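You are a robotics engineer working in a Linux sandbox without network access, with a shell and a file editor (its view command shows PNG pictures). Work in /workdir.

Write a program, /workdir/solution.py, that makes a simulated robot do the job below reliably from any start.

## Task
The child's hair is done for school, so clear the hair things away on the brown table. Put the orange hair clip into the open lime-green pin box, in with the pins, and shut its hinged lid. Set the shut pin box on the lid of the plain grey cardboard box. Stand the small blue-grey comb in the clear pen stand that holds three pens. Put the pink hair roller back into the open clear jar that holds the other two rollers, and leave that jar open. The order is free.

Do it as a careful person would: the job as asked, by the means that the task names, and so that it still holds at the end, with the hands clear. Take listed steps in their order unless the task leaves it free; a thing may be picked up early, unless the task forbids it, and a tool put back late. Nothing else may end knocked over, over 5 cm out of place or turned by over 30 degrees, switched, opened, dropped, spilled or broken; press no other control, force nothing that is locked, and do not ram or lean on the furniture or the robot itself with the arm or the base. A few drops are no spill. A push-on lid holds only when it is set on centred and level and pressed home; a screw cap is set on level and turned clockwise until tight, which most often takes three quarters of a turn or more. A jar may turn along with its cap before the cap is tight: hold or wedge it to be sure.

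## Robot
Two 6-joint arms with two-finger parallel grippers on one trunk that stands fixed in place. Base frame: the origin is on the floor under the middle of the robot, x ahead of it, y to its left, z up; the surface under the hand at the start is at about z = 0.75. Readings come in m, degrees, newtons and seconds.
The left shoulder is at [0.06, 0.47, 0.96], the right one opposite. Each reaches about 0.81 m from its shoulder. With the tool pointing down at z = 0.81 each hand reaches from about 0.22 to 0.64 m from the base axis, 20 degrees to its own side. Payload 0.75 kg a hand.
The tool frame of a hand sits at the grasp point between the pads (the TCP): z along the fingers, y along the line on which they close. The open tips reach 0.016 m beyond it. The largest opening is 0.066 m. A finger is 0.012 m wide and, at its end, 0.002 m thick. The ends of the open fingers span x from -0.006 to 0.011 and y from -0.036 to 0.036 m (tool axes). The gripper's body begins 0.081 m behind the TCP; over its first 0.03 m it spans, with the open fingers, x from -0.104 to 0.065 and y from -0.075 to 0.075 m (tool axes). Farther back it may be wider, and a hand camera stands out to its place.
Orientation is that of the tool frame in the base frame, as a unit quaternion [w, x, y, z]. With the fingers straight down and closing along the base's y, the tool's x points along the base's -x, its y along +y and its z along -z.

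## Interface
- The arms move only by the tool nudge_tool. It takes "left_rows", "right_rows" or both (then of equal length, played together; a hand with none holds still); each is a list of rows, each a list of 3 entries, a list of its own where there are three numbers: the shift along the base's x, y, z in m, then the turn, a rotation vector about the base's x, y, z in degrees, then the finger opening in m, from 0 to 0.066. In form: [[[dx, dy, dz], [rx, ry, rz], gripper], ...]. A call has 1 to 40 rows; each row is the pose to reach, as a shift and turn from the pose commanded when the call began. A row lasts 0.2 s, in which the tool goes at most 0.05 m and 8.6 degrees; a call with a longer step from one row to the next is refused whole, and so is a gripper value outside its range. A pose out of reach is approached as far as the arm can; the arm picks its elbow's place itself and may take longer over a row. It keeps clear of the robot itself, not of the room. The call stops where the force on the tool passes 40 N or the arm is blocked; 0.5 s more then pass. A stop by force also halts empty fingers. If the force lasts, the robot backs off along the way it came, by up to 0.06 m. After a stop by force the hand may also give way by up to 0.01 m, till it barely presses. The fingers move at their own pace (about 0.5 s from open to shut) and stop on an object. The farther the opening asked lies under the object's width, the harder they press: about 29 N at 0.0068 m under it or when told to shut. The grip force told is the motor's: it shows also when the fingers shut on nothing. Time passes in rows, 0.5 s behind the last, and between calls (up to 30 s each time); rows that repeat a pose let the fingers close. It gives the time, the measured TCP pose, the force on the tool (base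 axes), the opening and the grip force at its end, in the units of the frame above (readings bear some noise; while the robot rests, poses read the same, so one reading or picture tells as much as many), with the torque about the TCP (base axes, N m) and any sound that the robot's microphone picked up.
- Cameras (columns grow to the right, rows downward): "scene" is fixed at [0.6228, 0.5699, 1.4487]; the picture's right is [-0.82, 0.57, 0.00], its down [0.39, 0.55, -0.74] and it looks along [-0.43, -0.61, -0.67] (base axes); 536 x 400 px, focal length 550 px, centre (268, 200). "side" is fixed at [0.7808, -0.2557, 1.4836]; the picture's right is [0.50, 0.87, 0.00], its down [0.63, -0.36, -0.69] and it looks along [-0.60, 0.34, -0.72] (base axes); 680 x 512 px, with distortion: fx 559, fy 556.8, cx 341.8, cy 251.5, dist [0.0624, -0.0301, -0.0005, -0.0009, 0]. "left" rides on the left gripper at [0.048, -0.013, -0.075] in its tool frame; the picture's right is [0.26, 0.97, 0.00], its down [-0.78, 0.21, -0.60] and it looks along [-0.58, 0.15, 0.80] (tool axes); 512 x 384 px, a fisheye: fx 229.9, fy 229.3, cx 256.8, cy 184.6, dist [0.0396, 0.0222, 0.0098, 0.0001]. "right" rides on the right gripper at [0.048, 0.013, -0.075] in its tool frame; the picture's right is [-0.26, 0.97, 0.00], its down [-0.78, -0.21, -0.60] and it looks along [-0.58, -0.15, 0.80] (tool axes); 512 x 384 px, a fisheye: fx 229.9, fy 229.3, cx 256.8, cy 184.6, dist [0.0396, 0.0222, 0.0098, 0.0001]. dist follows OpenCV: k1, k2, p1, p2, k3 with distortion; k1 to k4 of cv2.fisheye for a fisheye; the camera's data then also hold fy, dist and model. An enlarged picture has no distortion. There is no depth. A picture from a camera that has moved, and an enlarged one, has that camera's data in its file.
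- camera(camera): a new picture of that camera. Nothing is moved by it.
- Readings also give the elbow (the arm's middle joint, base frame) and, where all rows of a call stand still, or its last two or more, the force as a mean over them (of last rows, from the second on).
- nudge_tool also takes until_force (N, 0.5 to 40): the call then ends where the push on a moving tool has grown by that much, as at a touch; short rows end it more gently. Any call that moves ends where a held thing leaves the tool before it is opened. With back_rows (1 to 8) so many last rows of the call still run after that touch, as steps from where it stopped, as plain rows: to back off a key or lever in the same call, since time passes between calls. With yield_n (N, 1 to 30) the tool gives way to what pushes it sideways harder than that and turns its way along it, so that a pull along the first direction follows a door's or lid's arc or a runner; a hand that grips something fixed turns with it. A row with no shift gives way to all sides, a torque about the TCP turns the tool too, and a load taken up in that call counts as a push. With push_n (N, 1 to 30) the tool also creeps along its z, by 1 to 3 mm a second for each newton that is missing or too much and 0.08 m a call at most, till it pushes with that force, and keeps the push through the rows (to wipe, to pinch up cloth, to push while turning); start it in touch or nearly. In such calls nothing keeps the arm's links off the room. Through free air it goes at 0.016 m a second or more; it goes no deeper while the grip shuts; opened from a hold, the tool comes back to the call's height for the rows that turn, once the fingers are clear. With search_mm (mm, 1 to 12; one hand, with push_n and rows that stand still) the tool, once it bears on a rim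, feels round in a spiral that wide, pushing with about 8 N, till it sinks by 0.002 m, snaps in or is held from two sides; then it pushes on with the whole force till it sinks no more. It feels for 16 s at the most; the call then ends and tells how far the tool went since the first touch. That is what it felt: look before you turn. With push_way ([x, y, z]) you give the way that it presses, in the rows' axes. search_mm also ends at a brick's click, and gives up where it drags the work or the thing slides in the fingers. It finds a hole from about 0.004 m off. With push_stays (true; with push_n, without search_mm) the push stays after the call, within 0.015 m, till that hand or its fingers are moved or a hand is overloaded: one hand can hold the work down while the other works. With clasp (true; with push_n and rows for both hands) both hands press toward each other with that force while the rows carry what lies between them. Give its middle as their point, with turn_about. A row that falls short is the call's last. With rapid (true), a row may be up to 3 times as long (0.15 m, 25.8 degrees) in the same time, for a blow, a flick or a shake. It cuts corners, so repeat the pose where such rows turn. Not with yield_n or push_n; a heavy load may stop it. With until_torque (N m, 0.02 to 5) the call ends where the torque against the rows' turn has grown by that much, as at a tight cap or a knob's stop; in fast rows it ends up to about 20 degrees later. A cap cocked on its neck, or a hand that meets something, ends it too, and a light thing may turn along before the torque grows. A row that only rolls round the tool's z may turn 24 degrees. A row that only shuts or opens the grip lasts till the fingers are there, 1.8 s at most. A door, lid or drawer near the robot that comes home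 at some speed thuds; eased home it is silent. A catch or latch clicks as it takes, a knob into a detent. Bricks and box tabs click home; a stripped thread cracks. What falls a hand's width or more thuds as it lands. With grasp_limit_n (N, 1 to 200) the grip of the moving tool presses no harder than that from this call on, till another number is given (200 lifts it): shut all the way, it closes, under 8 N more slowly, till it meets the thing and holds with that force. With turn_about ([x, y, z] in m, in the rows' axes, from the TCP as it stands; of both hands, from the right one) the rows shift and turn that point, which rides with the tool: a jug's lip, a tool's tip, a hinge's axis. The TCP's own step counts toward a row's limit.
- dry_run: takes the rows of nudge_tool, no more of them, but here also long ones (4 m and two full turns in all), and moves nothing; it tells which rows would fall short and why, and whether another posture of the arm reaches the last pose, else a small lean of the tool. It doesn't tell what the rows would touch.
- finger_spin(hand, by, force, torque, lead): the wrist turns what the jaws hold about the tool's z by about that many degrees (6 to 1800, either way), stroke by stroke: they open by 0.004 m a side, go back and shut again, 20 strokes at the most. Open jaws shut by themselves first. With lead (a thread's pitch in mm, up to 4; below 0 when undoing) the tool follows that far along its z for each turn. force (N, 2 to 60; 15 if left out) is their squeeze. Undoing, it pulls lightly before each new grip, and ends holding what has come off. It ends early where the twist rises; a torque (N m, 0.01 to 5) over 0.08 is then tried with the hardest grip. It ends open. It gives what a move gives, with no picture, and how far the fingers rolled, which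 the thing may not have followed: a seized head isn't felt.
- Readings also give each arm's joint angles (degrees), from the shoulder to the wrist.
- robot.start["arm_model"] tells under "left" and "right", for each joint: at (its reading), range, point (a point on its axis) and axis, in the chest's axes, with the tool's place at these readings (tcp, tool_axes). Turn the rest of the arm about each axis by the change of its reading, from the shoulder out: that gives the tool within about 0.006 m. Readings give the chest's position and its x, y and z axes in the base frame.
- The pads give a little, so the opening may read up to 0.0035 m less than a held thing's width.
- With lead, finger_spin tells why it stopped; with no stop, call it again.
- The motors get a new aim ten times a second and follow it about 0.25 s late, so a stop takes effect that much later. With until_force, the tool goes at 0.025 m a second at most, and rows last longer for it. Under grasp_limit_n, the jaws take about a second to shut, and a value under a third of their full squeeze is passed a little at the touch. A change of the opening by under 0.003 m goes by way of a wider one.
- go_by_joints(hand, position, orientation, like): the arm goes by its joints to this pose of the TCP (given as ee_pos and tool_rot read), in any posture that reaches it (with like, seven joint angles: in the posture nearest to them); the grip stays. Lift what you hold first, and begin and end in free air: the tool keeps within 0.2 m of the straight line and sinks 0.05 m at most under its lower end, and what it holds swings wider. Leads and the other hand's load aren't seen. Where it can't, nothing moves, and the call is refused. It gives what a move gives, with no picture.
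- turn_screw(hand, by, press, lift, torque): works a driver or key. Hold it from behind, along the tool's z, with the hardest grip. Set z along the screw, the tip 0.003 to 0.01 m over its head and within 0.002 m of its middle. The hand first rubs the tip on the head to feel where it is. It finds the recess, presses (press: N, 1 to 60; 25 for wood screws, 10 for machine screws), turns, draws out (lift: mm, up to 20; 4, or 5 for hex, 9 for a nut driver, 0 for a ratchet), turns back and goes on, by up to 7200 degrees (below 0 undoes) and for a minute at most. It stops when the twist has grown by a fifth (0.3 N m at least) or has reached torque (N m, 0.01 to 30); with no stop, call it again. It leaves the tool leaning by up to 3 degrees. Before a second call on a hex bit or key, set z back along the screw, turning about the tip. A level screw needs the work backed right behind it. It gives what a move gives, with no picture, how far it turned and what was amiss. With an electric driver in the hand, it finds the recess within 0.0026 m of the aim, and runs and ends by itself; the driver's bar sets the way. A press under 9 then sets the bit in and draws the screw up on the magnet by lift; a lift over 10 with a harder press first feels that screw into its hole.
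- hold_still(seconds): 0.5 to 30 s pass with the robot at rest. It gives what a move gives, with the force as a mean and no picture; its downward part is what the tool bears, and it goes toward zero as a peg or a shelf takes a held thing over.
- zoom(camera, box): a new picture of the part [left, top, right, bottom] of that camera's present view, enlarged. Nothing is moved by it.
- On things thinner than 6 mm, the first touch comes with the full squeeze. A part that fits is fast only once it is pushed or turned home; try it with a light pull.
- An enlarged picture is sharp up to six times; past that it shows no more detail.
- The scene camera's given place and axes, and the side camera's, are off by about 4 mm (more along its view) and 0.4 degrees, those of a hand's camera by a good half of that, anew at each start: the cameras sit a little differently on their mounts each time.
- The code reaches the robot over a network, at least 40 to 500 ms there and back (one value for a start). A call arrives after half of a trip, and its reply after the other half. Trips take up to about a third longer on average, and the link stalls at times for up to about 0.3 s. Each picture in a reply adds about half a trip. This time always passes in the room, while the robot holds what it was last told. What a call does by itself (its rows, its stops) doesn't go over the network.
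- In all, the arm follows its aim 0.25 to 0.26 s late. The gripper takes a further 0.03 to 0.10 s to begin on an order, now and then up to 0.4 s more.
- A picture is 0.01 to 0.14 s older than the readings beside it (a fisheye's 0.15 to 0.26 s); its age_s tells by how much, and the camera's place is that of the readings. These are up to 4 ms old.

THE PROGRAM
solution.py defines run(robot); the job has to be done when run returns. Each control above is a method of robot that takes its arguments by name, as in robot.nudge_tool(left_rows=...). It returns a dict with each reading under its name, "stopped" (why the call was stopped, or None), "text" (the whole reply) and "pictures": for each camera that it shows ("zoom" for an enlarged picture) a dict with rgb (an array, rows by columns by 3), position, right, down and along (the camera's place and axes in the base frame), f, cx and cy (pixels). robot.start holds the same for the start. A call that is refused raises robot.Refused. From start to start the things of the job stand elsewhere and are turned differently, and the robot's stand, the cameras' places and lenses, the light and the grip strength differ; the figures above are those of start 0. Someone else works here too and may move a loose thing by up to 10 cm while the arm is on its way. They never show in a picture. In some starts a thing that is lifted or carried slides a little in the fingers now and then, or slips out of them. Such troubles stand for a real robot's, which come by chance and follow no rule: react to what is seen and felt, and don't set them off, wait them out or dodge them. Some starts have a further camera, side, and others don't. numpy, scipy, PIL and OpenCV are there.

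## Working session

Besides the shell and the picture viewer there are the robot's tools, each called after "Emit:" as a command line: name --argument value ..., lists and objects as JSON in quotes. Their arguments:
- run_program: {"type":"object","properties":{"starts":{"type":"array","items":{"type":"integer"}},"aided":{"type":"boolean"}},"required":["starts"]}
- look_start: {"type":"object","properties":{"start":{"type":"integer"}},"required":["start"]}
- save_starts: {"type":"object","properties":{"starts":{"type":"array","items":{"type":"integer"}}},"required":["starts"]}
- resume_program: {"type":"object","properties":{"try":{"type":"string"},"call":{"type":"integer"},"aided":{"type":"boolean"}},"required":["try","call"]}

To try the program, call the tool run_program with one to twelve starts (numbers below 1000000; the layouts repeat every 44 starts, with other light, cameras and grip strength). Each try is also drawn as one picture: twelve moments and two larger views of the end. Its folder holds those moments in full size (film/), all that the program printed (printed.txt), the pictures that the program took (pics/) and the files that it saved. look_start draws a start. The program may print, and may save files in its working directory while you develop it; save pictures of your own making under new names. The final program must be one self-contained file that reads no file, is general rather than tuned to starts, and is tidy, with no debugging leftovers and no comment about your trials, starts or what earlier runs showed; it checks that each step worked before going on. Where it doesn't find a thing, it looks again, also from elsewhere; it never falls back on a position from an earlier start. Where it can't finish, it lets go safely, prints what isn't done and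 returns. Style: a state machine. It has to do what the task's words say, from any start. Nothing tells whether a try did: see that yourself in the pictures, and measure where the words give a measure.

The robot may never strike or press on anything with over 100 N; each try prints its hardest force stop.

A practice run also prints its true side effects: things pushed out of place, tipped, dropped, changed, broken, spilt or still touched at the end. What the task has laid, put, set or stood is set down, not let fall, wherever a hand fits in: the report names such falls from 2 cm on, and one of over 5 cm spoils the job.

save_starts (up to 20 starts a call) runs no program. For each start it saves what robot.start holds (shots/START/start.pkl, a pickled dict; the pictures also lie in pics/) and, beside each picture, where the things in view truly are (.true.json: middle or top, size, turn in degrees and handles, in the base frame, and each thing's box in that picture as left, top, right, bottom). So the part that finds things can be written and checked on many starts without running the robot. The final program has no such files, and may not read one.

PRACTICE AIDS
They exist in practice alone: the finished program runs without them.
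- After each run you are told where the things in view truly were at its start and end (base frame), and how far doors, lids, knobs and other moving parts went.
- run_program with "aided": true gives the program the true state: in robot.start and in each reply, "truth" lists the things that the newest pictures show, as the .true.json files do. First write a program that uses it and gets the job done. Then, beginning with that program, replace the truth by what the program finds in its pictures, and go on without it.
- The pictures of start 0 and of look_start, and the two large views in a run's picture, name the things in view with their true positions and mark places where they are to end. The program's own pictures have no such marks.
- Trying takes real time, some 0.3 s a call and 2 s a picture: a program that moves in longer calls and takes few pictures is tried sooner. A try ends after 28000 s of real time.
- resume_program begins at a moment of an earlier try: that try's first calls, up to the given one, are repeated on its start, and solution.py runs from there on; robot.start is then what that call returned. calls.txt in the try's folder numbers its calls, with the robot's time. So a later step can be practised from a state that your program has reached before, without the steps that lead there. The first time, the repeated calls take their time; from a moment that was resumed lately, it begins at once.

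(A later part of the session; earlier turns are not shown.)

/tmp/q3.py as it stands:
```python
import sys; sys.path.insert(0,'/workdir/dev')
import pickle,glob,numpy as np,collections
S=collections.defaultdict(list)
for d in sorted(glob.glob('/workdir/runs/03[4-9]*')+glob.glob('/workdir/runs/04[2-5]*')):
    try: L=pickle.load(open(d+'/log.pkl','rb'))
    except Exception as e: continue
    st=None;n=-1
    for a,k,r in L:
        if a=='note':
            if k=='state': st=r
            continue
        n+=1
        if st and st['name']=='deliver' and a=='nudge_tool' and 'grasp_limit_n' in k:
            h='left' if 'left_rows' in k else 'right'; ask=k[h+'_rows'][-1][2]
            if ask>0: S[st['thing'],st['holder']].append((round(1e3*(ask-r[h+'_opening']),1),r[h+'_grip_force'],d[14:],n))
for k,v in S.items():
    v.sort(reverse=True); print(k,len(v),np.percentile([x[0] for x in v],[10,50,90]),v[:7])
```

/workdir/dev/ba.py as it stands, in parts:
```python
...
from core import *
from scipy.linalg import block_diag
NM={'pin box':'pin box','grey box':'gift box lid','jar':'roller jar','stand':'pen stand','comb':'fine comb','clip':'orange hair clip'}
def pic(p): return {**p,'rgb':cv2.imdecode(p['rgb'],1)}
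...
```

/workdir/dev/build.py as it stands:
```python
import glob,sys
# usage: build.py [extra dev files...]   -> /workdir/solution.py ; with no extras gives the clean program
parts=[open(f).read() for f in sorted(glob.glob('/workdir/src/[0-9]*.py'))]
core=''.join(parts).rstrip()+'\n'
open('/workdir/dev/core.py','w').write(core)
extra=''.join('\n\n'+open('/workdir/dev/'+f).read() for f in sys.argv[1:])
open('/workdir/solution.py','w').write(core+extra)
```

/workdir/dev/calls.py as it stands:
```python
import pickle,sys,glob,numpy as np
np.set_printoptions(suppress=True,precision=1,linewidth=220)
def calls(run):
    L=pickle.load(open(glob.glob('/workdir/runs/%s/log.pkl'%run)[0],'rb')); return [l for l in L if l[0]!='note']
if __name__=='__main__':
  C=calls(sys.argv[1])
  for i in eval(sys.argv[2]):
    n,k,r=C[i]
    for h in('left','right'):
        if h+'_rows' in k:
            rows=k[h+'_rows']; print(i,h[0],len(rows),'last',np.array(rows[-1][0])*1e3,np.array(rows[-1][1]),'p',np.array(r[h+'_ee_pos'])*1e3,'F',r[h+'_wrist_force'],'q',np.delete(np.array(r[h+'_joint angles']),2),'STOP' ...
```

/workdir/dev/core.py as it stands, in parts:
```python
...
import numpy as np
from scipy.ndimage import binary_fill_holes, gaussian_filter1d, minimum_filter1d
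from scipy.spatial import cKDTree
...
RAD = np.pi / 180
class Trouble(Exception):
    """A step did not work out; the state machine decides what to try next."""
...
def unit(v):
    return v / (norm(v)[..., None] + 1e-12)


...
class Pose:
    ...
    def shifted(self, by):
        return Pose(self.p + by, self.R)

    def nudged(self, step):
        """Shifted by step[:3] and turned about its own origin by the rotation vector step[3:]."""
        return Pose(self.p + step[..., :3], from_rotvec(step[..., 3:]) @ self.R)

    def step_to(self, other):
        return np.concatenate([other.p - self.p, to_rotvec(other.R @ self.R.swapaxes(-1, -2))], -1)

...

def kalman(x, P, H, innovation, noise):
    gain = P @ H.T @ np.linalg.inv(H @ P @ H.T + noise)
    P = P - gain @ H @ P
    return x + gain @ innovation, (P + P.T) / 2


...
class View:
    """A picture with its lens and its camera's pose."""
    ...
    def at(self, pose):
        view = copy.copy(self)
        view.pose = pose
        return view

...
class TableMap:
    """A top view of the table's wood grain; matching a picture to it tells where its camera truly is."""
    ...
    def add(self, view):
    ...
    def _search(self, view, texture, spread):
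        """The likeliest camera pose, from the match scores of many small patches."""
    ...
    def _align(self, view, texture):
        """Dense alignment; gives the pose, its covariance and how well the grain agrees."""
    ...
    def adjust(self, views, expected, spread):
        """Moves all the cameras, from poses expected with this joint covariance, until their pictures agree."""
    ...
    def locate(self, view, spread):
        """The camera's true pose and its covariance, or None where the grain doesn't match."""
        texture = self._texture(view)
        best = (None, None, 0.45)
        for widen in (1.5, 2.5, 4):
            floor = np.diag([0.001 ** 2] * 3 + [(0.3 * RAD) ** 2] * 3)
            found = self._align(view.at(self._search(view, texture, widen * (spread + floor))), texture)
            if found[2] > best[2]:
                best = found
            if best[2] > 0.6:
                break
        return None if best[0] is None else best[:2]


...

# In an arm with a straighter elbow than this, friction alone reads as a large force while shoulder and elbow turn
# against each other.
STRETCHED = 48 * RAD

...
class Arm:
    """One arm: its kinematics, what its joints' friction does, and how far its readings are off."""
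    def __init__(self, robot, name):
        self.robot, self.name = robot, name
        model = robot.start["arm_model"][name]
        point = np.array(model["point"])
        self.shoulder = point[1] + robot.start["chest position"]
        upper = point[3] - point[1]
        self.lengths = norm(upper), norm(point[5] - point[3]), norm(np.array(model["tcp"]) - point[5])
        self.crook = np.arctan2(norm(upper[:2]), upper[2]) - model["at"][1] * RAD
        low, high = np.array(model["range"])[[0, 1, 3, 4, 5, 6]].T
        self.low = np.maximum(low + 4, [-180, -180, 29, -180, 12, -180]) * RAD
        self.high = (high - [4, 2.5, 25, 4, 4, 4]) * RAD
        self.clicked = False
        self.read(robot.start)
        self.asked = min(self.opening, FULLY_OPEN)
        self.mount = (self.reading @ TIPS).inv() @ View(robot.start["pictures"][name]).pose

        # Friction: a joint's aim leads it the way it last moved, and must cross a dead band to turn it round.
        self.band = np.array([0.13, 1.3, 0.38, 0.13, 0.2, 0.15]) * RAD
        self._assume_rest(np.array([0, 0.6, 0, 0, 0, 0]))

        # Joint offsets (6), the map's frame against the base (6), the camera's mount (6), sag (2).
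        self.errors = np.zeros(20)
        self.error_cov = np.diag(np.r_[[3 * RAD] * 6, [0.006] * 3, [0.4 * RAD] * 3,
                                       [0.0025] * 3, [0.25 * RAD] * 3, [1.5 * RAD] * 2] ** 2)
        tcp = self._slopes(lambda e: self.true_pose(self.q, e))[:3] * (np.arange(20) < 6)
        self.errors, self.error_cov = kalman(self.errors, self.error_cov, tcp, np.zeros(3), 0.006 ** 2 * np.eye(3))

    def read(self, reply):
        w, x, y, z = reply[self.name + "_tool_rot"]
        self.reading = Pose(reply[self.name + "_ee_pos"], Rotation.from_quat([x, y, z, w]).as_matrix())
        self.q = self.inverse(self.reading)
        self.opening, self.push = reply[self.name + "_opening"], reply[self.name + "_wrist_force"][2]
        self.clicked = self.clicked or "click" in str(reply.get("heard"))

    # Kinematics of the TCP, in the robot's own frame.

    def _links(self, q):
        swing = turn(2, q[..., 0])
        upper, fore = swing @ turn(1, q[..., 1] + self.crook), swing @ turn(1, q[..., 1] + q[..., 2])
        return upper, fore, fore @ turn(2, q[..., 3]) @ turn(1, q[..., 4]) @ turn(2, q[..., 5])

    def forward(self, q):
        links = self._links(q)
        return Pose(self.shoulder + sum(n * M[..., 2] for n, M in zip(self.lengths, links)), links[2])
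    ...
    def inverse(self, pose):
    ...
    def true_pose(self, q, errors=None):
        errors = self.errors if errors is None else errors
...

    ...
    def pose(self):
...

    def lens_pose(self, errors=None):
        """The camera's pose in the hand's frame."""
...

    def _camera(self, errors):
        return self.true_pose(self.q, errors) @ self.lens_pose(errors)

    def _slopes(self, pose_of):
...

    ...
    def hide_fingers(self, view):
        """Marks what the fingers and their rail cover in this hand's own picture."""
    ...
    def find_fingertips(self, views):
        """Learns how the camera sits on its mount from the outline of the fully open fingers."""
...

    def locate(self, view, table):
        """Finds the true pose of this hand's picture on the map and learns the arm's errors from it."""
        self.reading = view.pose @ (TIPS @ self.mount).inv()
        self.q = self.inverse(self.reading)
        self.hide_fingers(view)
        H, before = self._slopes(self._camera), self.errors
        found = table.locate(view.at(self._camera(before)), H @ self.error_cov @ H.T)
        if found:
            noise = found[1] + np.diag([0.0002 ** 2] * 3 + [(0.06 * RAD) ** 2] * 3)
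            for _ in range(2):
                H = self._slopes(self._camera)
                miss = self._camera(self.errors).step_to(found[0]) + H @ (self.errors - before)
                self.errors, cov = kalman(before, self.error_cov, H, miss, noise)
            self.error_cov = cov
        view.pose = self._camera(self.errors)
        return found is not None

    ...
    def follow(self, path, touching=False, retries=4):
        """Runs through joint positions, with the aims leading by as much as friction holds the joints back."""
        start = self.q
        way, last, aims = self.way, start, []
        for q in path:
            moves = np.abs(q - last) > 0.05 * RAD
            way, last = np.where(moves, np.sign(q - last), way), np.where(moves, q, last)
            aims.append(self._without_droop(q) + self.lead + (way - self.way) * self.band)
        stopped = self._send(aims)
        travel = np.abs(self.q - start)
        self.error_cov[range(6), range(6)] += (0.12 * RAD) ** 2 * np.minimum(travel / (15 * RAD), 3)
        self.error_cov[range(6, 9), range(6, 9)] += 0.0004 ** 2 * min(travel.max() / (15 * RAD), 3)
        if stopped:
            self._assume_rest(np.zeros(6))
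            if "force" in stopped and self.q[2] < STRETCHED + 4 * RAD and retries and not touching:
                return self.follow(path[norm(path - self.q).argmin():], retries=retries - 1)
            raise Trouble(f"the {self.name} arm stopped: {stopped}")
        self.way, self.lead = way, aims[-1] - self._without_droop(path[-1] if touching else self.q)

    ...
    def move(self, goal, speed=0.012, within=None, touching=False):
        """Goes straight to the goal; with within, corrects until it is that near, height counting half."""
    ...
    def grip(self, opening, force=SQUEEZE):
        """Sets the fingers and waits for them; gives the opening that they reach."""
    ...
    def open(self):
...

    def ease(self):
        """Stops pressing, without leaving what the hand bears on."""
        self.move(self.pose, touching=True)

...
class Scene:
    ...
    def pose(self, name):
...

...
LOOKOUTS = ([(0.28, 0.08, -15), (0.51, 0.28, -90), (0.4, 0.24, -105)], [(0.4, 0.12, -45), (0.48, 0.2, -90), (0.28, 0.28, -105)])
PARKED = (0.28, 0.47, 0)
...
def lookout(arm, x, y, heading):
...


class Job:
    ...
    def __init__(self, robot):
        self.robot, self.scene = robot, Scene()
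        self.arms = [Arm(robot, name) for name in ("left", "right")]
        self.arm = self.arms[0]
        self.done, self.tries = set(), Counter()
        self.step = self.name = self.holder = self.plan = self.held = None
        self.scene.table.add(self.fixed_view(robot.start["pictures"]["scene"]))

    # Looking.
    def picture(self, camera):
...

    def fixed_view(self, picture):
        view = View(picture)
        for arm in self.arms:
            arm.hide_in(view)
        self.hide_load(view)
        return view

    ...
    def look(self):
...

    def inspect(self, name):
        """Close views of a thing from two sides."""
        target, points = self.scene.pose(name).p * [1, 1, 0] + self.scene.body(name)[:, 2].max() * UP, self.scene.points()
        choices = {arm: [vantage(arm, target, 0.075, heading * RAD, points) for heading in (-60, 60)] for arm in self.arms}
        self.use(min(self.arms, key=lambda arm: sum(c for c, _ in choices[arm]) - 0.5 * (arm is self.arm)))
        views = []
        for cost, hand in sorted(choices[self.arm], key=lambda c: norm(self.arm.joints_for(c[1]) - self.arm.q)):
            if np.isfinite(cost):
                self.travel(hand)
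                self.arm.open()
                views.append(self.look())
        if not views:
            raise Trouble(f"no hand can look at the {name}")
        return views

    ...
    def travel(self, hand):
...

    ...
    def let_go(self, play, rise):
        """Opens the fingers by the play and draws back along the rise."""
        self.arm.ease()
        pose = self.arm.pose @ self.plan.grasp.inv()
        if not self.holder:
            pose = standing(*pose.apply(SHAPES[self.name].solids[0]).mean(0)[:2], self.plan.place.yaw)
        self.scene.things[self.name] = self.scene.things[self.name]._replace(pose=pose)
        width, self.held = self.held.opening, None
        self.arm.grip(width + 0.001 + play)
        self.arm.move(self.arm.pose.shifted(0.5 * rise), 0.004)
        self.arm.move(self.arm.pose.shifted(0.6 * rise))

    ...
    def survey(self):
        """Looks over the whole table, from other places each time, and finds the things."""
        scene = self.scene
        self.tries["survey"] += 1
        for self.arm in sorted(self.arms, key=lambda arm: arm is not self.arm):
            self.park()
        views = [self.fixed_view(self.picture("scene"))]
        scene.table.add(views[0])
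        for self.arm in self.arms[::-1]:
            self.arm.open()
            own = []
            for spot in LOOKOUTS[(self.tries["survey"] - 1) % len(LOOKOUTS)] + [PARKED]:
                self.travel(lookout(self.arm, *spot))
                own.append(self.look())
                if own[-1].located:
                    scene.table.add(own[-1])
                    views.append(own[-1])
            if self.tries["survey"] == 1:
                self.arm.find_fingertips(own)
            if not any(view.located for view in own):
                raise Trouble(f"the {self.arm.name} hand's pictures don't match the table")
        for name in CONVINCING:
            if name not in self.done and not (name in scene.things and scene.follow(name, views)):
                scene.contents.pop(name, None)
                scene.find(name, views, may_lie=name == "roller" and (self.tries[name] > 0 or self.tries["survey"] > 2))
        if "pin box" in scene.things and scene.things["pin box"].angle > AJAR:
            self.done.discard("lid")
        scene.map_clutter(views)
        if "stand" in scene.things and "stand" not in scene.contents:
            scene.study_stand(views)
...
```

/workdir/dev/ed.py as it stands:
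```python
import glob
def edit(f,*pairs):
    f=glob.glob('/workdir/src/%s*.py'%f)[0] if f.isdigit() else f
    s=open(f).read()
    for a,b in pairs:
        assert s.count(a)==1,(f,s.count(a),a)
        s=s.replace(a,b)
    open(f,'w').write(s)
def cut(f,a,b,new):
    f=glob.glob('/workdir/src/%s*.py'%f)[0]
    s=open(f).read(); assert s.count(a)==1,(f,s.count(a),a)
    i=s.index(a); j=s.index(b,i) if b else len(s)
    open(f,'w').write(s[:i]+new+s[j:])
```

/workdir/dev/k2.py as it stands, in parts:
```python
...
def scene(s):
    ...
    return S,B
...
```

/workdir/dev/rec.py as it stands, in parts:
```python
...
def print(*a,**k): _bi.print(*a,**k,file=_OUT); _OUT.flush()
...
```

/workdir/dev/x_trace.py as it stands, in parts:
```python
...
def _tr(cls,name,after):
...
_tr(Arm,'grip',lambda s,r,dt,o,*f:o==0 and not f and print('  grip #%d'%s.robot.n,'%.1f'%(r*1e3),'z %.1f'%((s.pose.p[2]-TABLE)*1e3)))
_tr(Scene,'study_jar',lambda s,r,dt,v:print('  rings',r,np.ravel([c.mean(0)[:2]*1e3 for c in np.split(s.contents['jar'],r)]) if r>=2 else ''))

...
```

```bash
cd /workdir/dev; cp -r ../src ../src_046pre; python3 - <<'E'
from ed import *
edit('10',("from scipy.ndimage import","from scipy.linalg import block_diag\nfrom scipy.ndimage import"))
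edit('30',
("""        self.errors, self.error_cov = kalman(self.errors, self.error_cov, tcp, np.zeros(3), 0.006 ** 2 * np.eye(3))
""","""        self.errors, self.error_cov = kalman(self.errors, self.error_cov, tcp, np.zeros(3), 0.006 ** 2 * np.eye(3))
        self.first_guess = self.errors, self.error_cov.copy()
"""),
("""    def _camera(self, errors):
        return self.true_pose(self.q, errors) @ self.lens_pose(errors)
""","""    def camera(self, q, errors=None):
        return self.true_pose(q, errors) @ self.lens_pose(errors)
"""),
("""    def locate(self, view, table):
""","""    def _camera_slopes(self, q):
        return self._slopes(lambda e: self.camera(q, e))

    def unlearn(self, views):
        \"\"\"Forgets all but the mount; gives where these pictures' cameras are then expected, with slopes and noise.\"\"\"
        learnt, poses, slopes = self.errors, [self.camera(v.q) for v in views], [self._camera_slopes(v.q) for v in views]
        self.errors, self.error_cov = self.first_guess
        self.find_fingertips(views)
        return ([pose.nudged(H @ (self.errors - learnt)) for pose, H in zip(poses, slopes)], np.vstack(slopes),
                block_diag(*[2 * H @ DRIFT @ H.T + pose_spread(0.0005, 0.06) for H in slopes]))

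    def locate(self, view, table):
"""),
("""        self.q = self.inverse(self.reading)
        self.hide_fingers(view)
        H, before = self._slopes(self._camera), self.errors
        found = table.locate(view.at(self._camera(before)), H @ self.error_cov @ H.T)
        if found:
            noise = found[1] + np.diag([0.0002 ** 2] * 3 + [(0.06 * RAD) ** 2] * 3)
            for _ in range(2):
                H = self._slopes(self._camera)
                miss = self._camera(self.errors).step_to(found[0]) + H @ (self.errors - before)
                self.errors, cov = kalman(before, self.error_cov, H, miss, noise)
            self.error_cov = cov
        view.pose = self._camera(self.errors)
""","""        view.q = self.q = self.inverse(self.reading)
        self.hide_fingers(view)
        H, before = self._camera_slopes(self.q), self.errors
        found = table.locate(view.at(self.camera(self.q)), H @ self.error_cov @ H.T)
        if found:
            for _ in range(2):
                H = self._camera_slopes(self.q)
                miss = self.camera(self.q).step_to(found[0]) + H @ (self.errors - before)
                self.errors, cov = kalman(before, self.error_cov, H, miss, found[1] + pose_spread(0.0002, 0.06))
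            self.error_cov = cov
        view.pose = self.camera(self.q)
"""),
("""        travel = np.abs(self.q - start)
        self.error_cov[range(6), range(6)] += (0.12 * RAD) ** 2 * np.minimum(travel / (15 * RAD), 3)
        self.error_cov[range(6, 9), range(6, 9)] += 0.0004 ** 2 * min(travel.max() / (15 * RAD), 3)
""","""        travel = np.minimum(np.abs(self.q - start) / (15 * RAD), 3)
        self.error_cov = self.error_cov + DRIFT * np.r_[travel, [travel.max()] * 14]
"""),
("""        self.first_guess = self.errors, self.error_cov.copy()
""","""        self.first_guess = self.errors, self.error_cov
"""),
("""

# In an arm with a straighter""","""
# How an arm's errors wander while a joint turns by 15 degrees.
DRIFT = np.diag(np.r_[[0.12 * RAD] * 6, [0.0004] * 3, np.zeros(11)] ** 2)

# In an arm with a straighter"""),
)
edit('10',("""def kalman(""","""def pose_spread(metres, degrees):
    \"\"\"The covariance of a pose that is so uncertain in every direction.\"\"\"
    return np.diag(np.repeat([metres, degrees * RAD], 3) ** 2)


def kalman("""))
edit('20',("""            floor = np.diag([0.001 ** 2] * 3 + [(0.3 * RAD) ** 2] * 3)
            found = self._align(view.at(self._search(view, texture, widen * (spread + floor))), texture)
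""","""            found = self._align(view.at(self._search(view, texture, widen * (spread + pose_spread(0.001, 0.3)))), texture)
"""))
edit('80',
("""        self.scene.table.add(self.fixed_view(robot.start["pictures"]["scene"]))
""","""        self.eye, self.calibrated = View(robot.start["pictures"]["scene"]).pose, False
        self.scene.table.add(self.fixed_view(robot.start["pictures"]["scene"]))
"""),
("""        view = View(picture)
        for arm in self.arms:
""","""        view = View(picture).at(self.eye)
        for arm in self.arms:
"""),
("""    def inspect(self, name):
""","""    def tour(self, spots):
        \"\"\"Looks down on the table from these spots and adds the pictures that match to its map; gives those.\"\"\"
        self.arm.open()
        views = []
        for spot in spots:
            self.travel(lookout(self.arm, *spot))
            view = self.look()
            if view.located:
                self.scene.table.add(view)
                views.append(view)
        if not views:
            raise Trouble(f"the {self.arm.name} hand's pictures don't match the table")
        return views

    def calibrate(self, overview, tours):
        \"\"\"Fits all pictures at once to each other and to their cameras' readings, which makes the map true to scale.\"\"\"
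        views, along = [overview, *itertools.chain(*tours.values())], np.r_[overview.pose.R[:, 2], 0, 0, 0]
        expected, spreads = [overview.pose], [pose_spread(0.004, 0.4) + 0.005 ** 2 * np.outer(along, along)]
        guesses = {arm: arm.unlearn(own) for arm, own in tours.items()}
        for arm, (poses, H, noise) in guesses.items():
            expected += poses
            spreads.append(H @ arm.error_cov @ H.T + noise)
        self.scene.table.adjust(views, expected, block_diag(*spreads))
        for arm, (poses, H, noise) in guesses.items():
            miss = np.concatenate([pose.step_to(view.pose) for pose, view in zip(poses, tours[arm])])
            arm.errors, arm.error_cov = kalman(arm.errors, arm.error_cov, H, miss, noise)
        self.eye, self.calibrated, self.scene.table = overview.pose, True, TableMap()
        for view in views:
            self.scene.table.add(view)

    def inspect(self, name):
"""),
("""        views = [self.fixed_view(self.picture("scene"))]
        scene.table.add(views[0])
        for self.arm in self.arms[::-1]:
            self.arm.open()
            own = []
            for spot in LOOKOUTS[(self.tries["survey"] - 1) % len(LOOKOUTS)] + [PARKED]:
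                self.travel(lookout(self.arm, *spot))
                own.append(self.look())
                if own[-1].located:
                    scene.table.add(own[-1])
                    views.append(own[-1])
            if self.tries["survey"] == 1:
                self.arm.find_fingertips(own)
            if not any(view.located for view in own):
                raise Trouble(f"the {self.arm.name} hand's pictures don't match the table")
""","""        overview, tours = self.fixed_view(self.picture("scene")), {}
        scene.table.add(overview)
        for self.arm in self.arms[::-1]:
            tours[self.arm] = self.tour(LOOKOUTS[(self.tries["survey"] - 1) % len(LOOKOUTS)] + [PARKED])
        if not self.calibrated:
            self.calibrate(overview, tours)
        views = [overview, *itertools.chain(*tours.values())]
"""))
E
python3 build.py x_trace.py rec.py; cat rec.py; cat /tmp/q.py; cat ../runs/045_start119/out.txt | head -60
```

```text
# development only: records every call, keeps prints out of the tool's reply
import pickle as _pk, time as _time, traceback as _tb, builtins as _bi
_OUT=open('out.txt','w')
def print(*a,**k): _bi.print(*a,**k,file=_OUT); _OUT.flush()
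np.set_printoptions(suppress=True,precision=1,linewidth=200)
LOG=[]
def _pack(r):
    r=dict(r); r['pictures']={c:{**p,'rgb':cv2.imencode('.png',p['rgb'])[1]} for c,p in (r.get('pictures') or {}).items()}
    return r
class Rec:
    def __init__(s,robot): s._r=robot; s.start=robot.start; s.Refused=robot.Refused; s.n=0; s.truth=robot.start.get('truth'); LOG.append(('start',{},_pack(robot.start)))
    seen={}
    def watch(s,T):
        job=JOB and JOB[0]; busy={'roller':'hair roller','comb':'fine comb','clip':'orange hair clip','pin box':'pin box'}.get(job and job.held and job.name)
        for t in T:
            n,c=t['name'],np.array(t['centre'])*1e3
            if n in('pin box lid','orange hair clip jaw','hair pin','pen') or n==busy or (busy=='pin box' and 'clip' in n): s.seen.pop(n,None); continue
            if n=='hair roller':
                if t['foot_top_z'][0]>0.752 and t['tilt']<45: continue
            if n in s.seen and sum(u['name']==n for u in T)<(4 if n=='hair roller' else 2):
                c0,t0,k=s.seen[n]
                if 2.5<norm(c-c0)<(110 if n in('fine comb','orange hair clip','pin box','hair roller','roller jar','pen stand','gift box lid') else 30) or abs(t.get('tilt',0)-t0.get('tilt',0))>8: print('   >> #%d-%d'%(k,s.n),n,c-c0,'yaw',t0.get('yaw'),t.get('yaw'),'tilt',t.get('tilt'))
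                elif norm(c-c0)<=2.5: c=c0
            s.seen[n]=(c,t,s.n)
    def __getattr__(s,name):
        def call(**k):
            r=getattr(s._r,name)(**k); s.n+=1; LOG.append((name,k,_pack(r))); s.truth=r.get('truth') or s.truth
            if r.get('stopped'): print('   !! stopped',s.n,r['stopped'][:75],'e%.0f'%r['left_joint angles' if 'left_rows' in k else 'right_joint angles'][3])
            s.watch(r.get('truth') or [])
            for key in r:
                if 'sound' in key or 'hear' in key: print('   ~~',s.n,key,r[key])
                if 'out of reach' in key: print('   !! short',s.n,r[key])
            return r
        return call
def note(tag,**k): LOG.append(('note',tag,copy.deepcopy(k)))
_inner=run
def run(robot):
    t0=_time.time()
    try: _inner(Rec(robot))
    except BaseException: print(_tb.format_exc()); _bi.print('CRASH',_tb.format_exc().splitlines()[-1])
    finally:
        print('real %.0f s, cpu %.0f s, calls %d'%(_time.time()-t0,_time.process_time(),sum(l[0]!='note' for l in LOG)))
        _pk.dump(LOG,open('log.pkl','wb'))
import sys; sys.path.insert(0,'/workdir/dev')
from calls import *
import re
NM={'pin box':'pin box','grey box':'gift box lid','jar':'roller jar','stand':'pen stand','comb':'fine comb','clip':'orange hair clip'}
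for d in sorted(glob.glob('/workdir/runs/03[4-9]*')+glob.glob('/workdir/runs/04[2-5]*')):
    try: C=calls(d.split('/')[-1])
    except Exception as e: continue
    l=next(l for l in open(d+'/out.txt') if l.count('|')>3)
    T={t['name']:np.array(t['centre'][:2])*1e3 for t in C[0][2]['truth']}
    A=[];B=[]
    for n,x,y in re.findall(r'([a-z ]+) \((-?\d+),(-?\d+)\)',l):
        n=n.strip()
        if n in NM and NM[n] in T: A.append(T[NM[n]]);B.append([float(x),float(y)])
    A=np.array(A);B=np.array(B); a=A-A.mean(0); b=B-B.mean(0)
    p=C[0][2]['pictures']['scene']
    print(d[14:],'scale %.1f%%'%(100*(np.sqrt((b**2).sum()/(a**2).sum())-1)),(B-A).mean(0).round(),np.round(p['position'],2),'elev %.0f'%np.degrees(np.arcsin(-p['along'][2])),'f',round(p['f']),'side' in C[0][2]['pictures'])
== survey None call 0
  look 12 False 0.00
  follow stand #25  [0.9 0.2] -1.2° q0.32 
  rings 2 [ 13.9  10.9 -13.6   4. ]
   pin box (514,-54) 68° q0.45 | grey box (613,186) 45° q0.34 | jar (463,126) 0° q0.35 | stand (382,240) 46° q0.32 | comb (282,89) 46° q0.46 | clip (574,-171) 68° q0.66 | roller (413,31) 0° q0.30
== choose None call 25
  plan roller roller -> jar left 6.6 (413,31,52) tilt 24 az -90 cam up => (468,113,73) tilt 24 az -75 cam up
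== pick roller call 25
  jump #28 [ 2.9 -6.3 -3.2] [-0.2 -0.2 -0.3] m0.74 elbow 77
  follow roller #28  [-2.6  2.9] 0.0° q0.40 
  follow roller #32  [0.2 0.1] 0.0° q0.35 
  lowered #35 err [-0.7  1.  -2.1] 0.3°
  grip #37 21.3 z 50.8
== deliver roller call 39
  hold #40  21.3 q 0.35 0.36 0.36 [ 1.  -0.2 -1.4] 0.2°
  placing jar (469,112,76) tilt 24 az -60 cam up rel [  5.2 -12.2  27. ] 0.0s
  jump #43 [0.4 1.5 5.3] [-0.3 -0.3 -0.1] m0.55 elbow 84
  hold #43  21.3 q 0.30 0.32 0.33 [ 1.4 -0.3 -2.2] 0.5°
  confirm jar True [ 2.8 -0.9] q0.33
  placing jar (471,111,76) tilt 24 az -60 cam up rel [  5.2 -12.2  27. ] 0.0s
  hold #45  21.3 q 0.30 0.31 0.32 [ 0.7  0.1 -1.5] -0.3°
  confirm jar True [0.2 0.2] q0.28
  placing jar (472,112,76) tilt 24 az -60 cam up rel [  5.2 -12.2  27. ] 0.0s
  lowered #57 err [ 0.5 -0.6  2.3] 0.3°
   >> #58-59 roller jar [ 1. -3.  0.] yaw -45.0 -44.0 tilt 0
   >> #59-60 roller jar [ 0. -3. 39.] yaw -44.0 -45.0 tilt 1
   >> #60-61 roller jar [ 1. -1. 50.] yaw -45.0 -45.0 tilt 1
== verify roller call 61
   >> #61-62 roller jar [  87.  -42. -101.] yaw -45.0 -94.0 tilt 91
   >> #62-62 hair roller [ 1. 21.  5.] yaw -93.0 -93.0 tilt 91
   >> #62-62 hair roller [  9. -33.  14.] yaw -93.0 78.0 tilt 89
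   ~~ 62 heard thud
   >> #62-63 hair roller [-10.  11. -20.] yaw 78.0 -93.0 tilt 90
   >> #63-63 hair roller [ 1. 21.  7.] yaw -93.0 -93.0 tilt 90
   >> #63-63 hair roller [  9. -33.  12.] yaw -93.0 79.0 tilt 88
   >> #63-64 hair roller [-10.  12. -19.] yaw 79.0 -93.0 tilt 90
   >> #64-64 hair roller [ 1. 21.  7.] yaw -93.0 -93.0 tilt 90
   >> #64-64 hair roller [  9. -33.  12.] yaw -93.0 79.0 tilt 88
   >> #64-65 hair roller [-10.  12. -19.] yaw 79.0 -93.0 tilt 90
   >> #65-65 hair roller [ 1. 21.  7.] yaw -93.0 -93.0 tilt 90
   >> #65-65 hair roller [  9. -33.  12.] yaw -93.0 79.0 tilt 88
   >> #65-66 hair roller [-10.  12. -19.] yaw 79.0 -93.0 tilt 90
   >> #66-66 hair roller [ 1. 21.  7.] yaw -93.0 -93.0 tilt 90
   >> #66-66 hair roller [  9. -33.  12.] yaw -93.0 79.0 tilt 88
   >> #66-67 hair roller [-10.  12. -19.] yaw 79.0 -93.0 tilt 90
   >> #67-67 hair roller [ 1. 21.  7.] yaw -93.0 -93.0 tilt 90
   >> #67-67 hair roller [  9. -33.  12.] yaw -93.0 79.0 tilt 88
  look 67 True 0.47
  follow jar #67 LOST [0. 0.] 0.0° q0.28 
  rings 0 
  stowed roller False
Trouble: the roller is not seen in its place
== recover roller call 67
   >> #67-68 hair roller [-10.  12. -19.] yaw 79.0 -93.0 tilt 90
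   >> #68-68 hair roller [ 1. 21.  7.] yaw -93.0 -93.0 tilt 90
   >> #68-68 hair roller [  9. -33.  12.] yaw -93.0 79.0 tilt 88
== survey roller call 68
   >> #68-69 hair roller [-10.  12. -19.] yaw 79.0 -93.0 tilt 90
   >> #71-71 hair roller [ 10. -12.  19.] yaw -93.0 79.0 tilt 88
   >> #71-72 hair roller [-10.  12. -19.] yaw 79.0 -93.0 tilt 90
```

```bash
cd /workdir/dev; python3 calls.py 045_start119 'range(45,63)'; python3 /tmp/q3.py; cat calls.py
```

```text
46 l 1 last [-4.   6.3 21.4] [-0.8 -1.2 -0.3] p [457.2  97.2 911.7] F [15.5, -14.3, -1.9] q [ 41.3  26.1  85.2   7.4  45.5 154.6] 
47 l 6 last [ -2.1   2.5 -56.9] [2.  2.7 0.1] p [457.9 100.5 878.1] F [3.4, -3.4, 7.0] q [ 40.9  29.2  86.5   8.1  42.6 153.6] 
48 l 3 last [  3.7 -13.9  -0.4] [-0.9 -1.1 -0.2] p [457.9  92.  869.1] F [-12.4, 12.8, 0.6] q [ 41.6  30.9  85.6   8.2  41.7 154.1] 
49 l 3 last [ 4.2 -3.3 29.4] [-2.  -2.4 -0.1] p [461.6  89.5 877.9] F [-2.3, 2.6, -9.1] q [ 41.6  30.2  85.3   7.8  41.1 154.2] 
50 l 3 last [ -5.5   3.5 -30.9] [ 2.4  3.1 -0.3] p [458.6  90.6 870.5] F [-7.8, 7.7, 1.8] q [ 41.6  30.9  85.2   8.3  41.9 154.1] 
51 l 2 last [ 2.1  0.3 23.5] [-1.5 -2.4 -0.1] p [459.5  90.2 876.2] F [15.0, -12.5, -2.1] q [ 41.6  30.3  85.3   8.1  41.7 153.6] 
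52 l 2 last [ -2.2   2.8 -28.5] [1.7 2.4 0.7] p [459.   91.6 869.9] F [4.7, -3.2, 5.9] q [ 41.6  30.8  85.8   7.9  41.1 154.2] 
53 l 4 last [  1.5   1.5 -19.9] [-0.3  0.3 -0.1] p [460.7  91.7 848.9] F [0.4, -1.9, 4.6] q [ 41.4  33.   86.3   8.8  38.7 153.4] 
54 l 2 last [ -3.5  -1.7 -10.9] [-0.2 -0.3 -0.7] p [458.9  91.9 838.7] F [4.9, -2.8, 6.3] q [ 41.3  33.6  87.7  10.1  36.3 151.9] 
55 l 2 last [ 0.2  0.3 -8.7] [ 0.5 -0.2 -0. ] p [458.9  92.1 830. ] F [4.5, -3.7, 4.8] q [ 41.4  34.5  87.8   9.9  35.5 151.7] 
56 l 1 last [-0.5 -0.8 -3.8] [-0.1  0.1 -0.1] p [458.9  91.4 828.6] F [2.6, -1.1, 7.3] q [ 41.5  34.6  87.9   9.9  35.  151.7] 
57 l 1 last [ 3.2 -2.7  1.9] [-0.4 -0.4 -0. ] p [459.   91.2 828.4] F [-11.1, 11.9, 7.7] q [ 41.5  34.7  87.9   9.8  34.9 151.9] 
58 l 1 last [ 0.3 -0.6  2.3] [-0.2 -0.2  0.3] p [459.5  89.8 828.3] F [-14.3, 12.8, 3.7] q [ 41.6  34.8  87.6   9.6  34.9 152.2] 
59 l 3 last [0. 0. 0.] [0 0 0] p [460.2  89.5 829. ] F [-9.9, 11.4, 4.4] q [ 41.6  34.9  87.4   9.4  35.  152.5] 
60 l 11 last [ 3.5 -3.2 66.5] [-1.4 -2.1  0.4] p [460.   87.3 868.2] F [-2.0, 3.4, -9.3] q [ 41.9  31.3  85.2   7.8  40.6 154.4] 
61 l 5 last [-1.1  1.2 49.2] [ 0.  -0.2  0.4] p [461.9  86.9 918.4] F [-2.5, 1.6, -10.4] q [ 41.9  27.7  81.1   6.3  48.2 156.4] 
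62 l 24 last [-10.9   8.4 -22. ] [ 34.2  -7.9 -95.7] p [452.2  94.5 918.7] F [-8.1, 7.1, -0.1] q [45.1 40.8 55.  -3.6 83.3 65. ] 
('roller', 'jar') 71 [-0.3  0.1  2.2] [(3.6, 0.0, '039_start74', 91), (2.9, 0.0, '045_start119', 59), (2.6, 0.1, '035_start15', 53), (2.6, 0.0, '034_start34', 94), (2.4, 0.1, '042_start90', 54), (2.3, 0.0, '037_start42', 289), (2.2, 0.1, '034_start31', 55)]
('comb', 'stand') 66 [-0.3  0.1  0.3] [(0.5, 0.1, '043_start103', 90), (0.5, 0.1, '034_start29', 89), (0.4, 0.1, '044_start112', 126), (0.3, 0.2, '034_start32', 144), (0.3, 0.1, '044_start110', 89), (0.3, 0.1, '042_start95', 126), (0.3, 0.1, '034_start34', 129)]
('clip', 'pin box') 69 [-0.22  0.    0.32] [(0.5, 0.2, '036_start12', 120), (0.5, 0.0, '045_start122', 211), (0.5, 0.0, '039_start60', 167), (0.5, 0.0, '036_start42', 168), (0.4, 0.2, '045_start119', 288), (0.4, 0.1, '043_start100', 128), (0.4, 0.0, '039_start61', 165)]
('pin box', None) 45 [-0.36  0.    0.16] [(0.6, 0.0, '039_start61', 128), (0.2, 0.1, '045_start118', 166), (0.2, 0.1, '044_start110', 124), (0.2, 0.0, '044_start115', 223), (0.2, 0.0, '034_start26', 176), (0.1, 0.1, '045_start119', 341), (0.1, 0.1, '044_start116', 216)]
('pin box', 'grey box') 65 [-0.2   0.    0.26] [(0.4, 0.0, '035_start43', 301), (0.3, 0.1, '042_start92', 255), (0.3, 0.1, '039_start65', 228), (0.3, 0.1, '038_start12', 364), (0.3, 0.0, '044_start116', 258), (0.3, 0.0, '044_start111', 230), (0.3, 0.0, '039_start74', 275)]
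('roller', None) 39 [-0.3   0.    0.22] [(0.5, 0.1, '037_start42', 215), (0.5, 0.1, '034_start34', 52), (0.4, 0.1, '045_start122', 52), (0.3, 0.0, '042_start95', 51), (0.2, 0.1, '042_start92', 51), (0.2, 0.1, '037_start5', 44), (0.2, 0.1, '037_start12', 259)]
('clip', None) 2 [0.12 0.2  0.28] [(0.3, 0.1, '039_start63', 212), (0.1, 0.0, '036_start28', 282)]
import pickle,sys,glob,numpy as np
np.set_printoptions(suppress=True,precision=1,linewidth=220)
def calls(run):
    L=pickle.load(open(glob.glob('/workdir/runs/%s/log.pkl'%run)[0],'rb')); return [l for l in L if l[0]!='note']
if __name__=='__main__':
  C=calls(sys.argv[1])
  for i in eval(sys.argv[2]):
    n,k,r=C[i]
    for h in('left','right'):
        if h+'_rows' in k:
            rows=k[h+'_rows']; print(i,h[0],len(rows),'last',np.array(rows[-1][0])*1e3,np.array(rows[-1][1]),'p',np.array(r[h+'_ee_pos'])*1e3,'F',r[h+'_wrist_force'],'q',np.delete(np.array(r[h+'_joint angles']),2),'STOP' if r['stopped'] else '')
```

```bash
cd /workdir/dev; python3 - <<'E'
from ed import *
edit('80',
("""        width, self.held = self.held.opening, None
        self.arm.grip(width + 0.001 + play)
        self.arm.move(self.arm.pose.shifted(0.5 * rise), 0.004)
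""","""        width, self.held = self.held.opening, None
        self.arm.release(width + 0.001 + play, unit(rise))
        self.arm.move(self.arm.pose.shifted(0.5 * rise), 0.004)
"""))
edit('30',
("""    def ease(self):
""","""    def release(self, opening, way_out):
        \"\"\"Opens the fingers; where they jam in a holder, and so would lift it, they come out a little first.\"\"\"
        self.grip(opening)
        for _ in range(3):
            if self.opening < self.asked - 0.0006:
                self.grip(self.opening - 0.0025)
                self.move(self.pose.shifted(0.004 * way_out), 0.002)
                self.grip(opening)

    def ease(self):
"""))
s=open('x_trace.py').read()
s=s.replace("_tr(Scene,'study_jar'","""_rl=Arm.release
def _release(self,o,w):
    n=self.robot.n; z=self.pose.p[2]; _rl(self,o,w)
    if self.robot.n>n+1: print('  SLID jam #%d-%d'%(n,self.robot.n),'rose %.1f'%((self.pose.p[2]-z)*1e3),'short %.1f'%((self.asked-self.opening)*1e3))
Arm.release=_release
_tr(Scene,'study_jar'""")
open('x_trace.py','w').write(s)
E
python3 build.py x_trace.py rec.py; sed -i "s/glob.glob('\/workdir\/runs\/03\[4-9\]\*')+glob.glob('\/workdir\/runs\/04\[2-5\]\*')/glob.glob('\/workdir\/runs\/'+sys.argv[1]+'*')/" /tmp/q.py; cp /tmp/q.py q.py; df -h /workdir | tail -1
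```

```text
/dev/vda        252G   11G   71G  14% /
```

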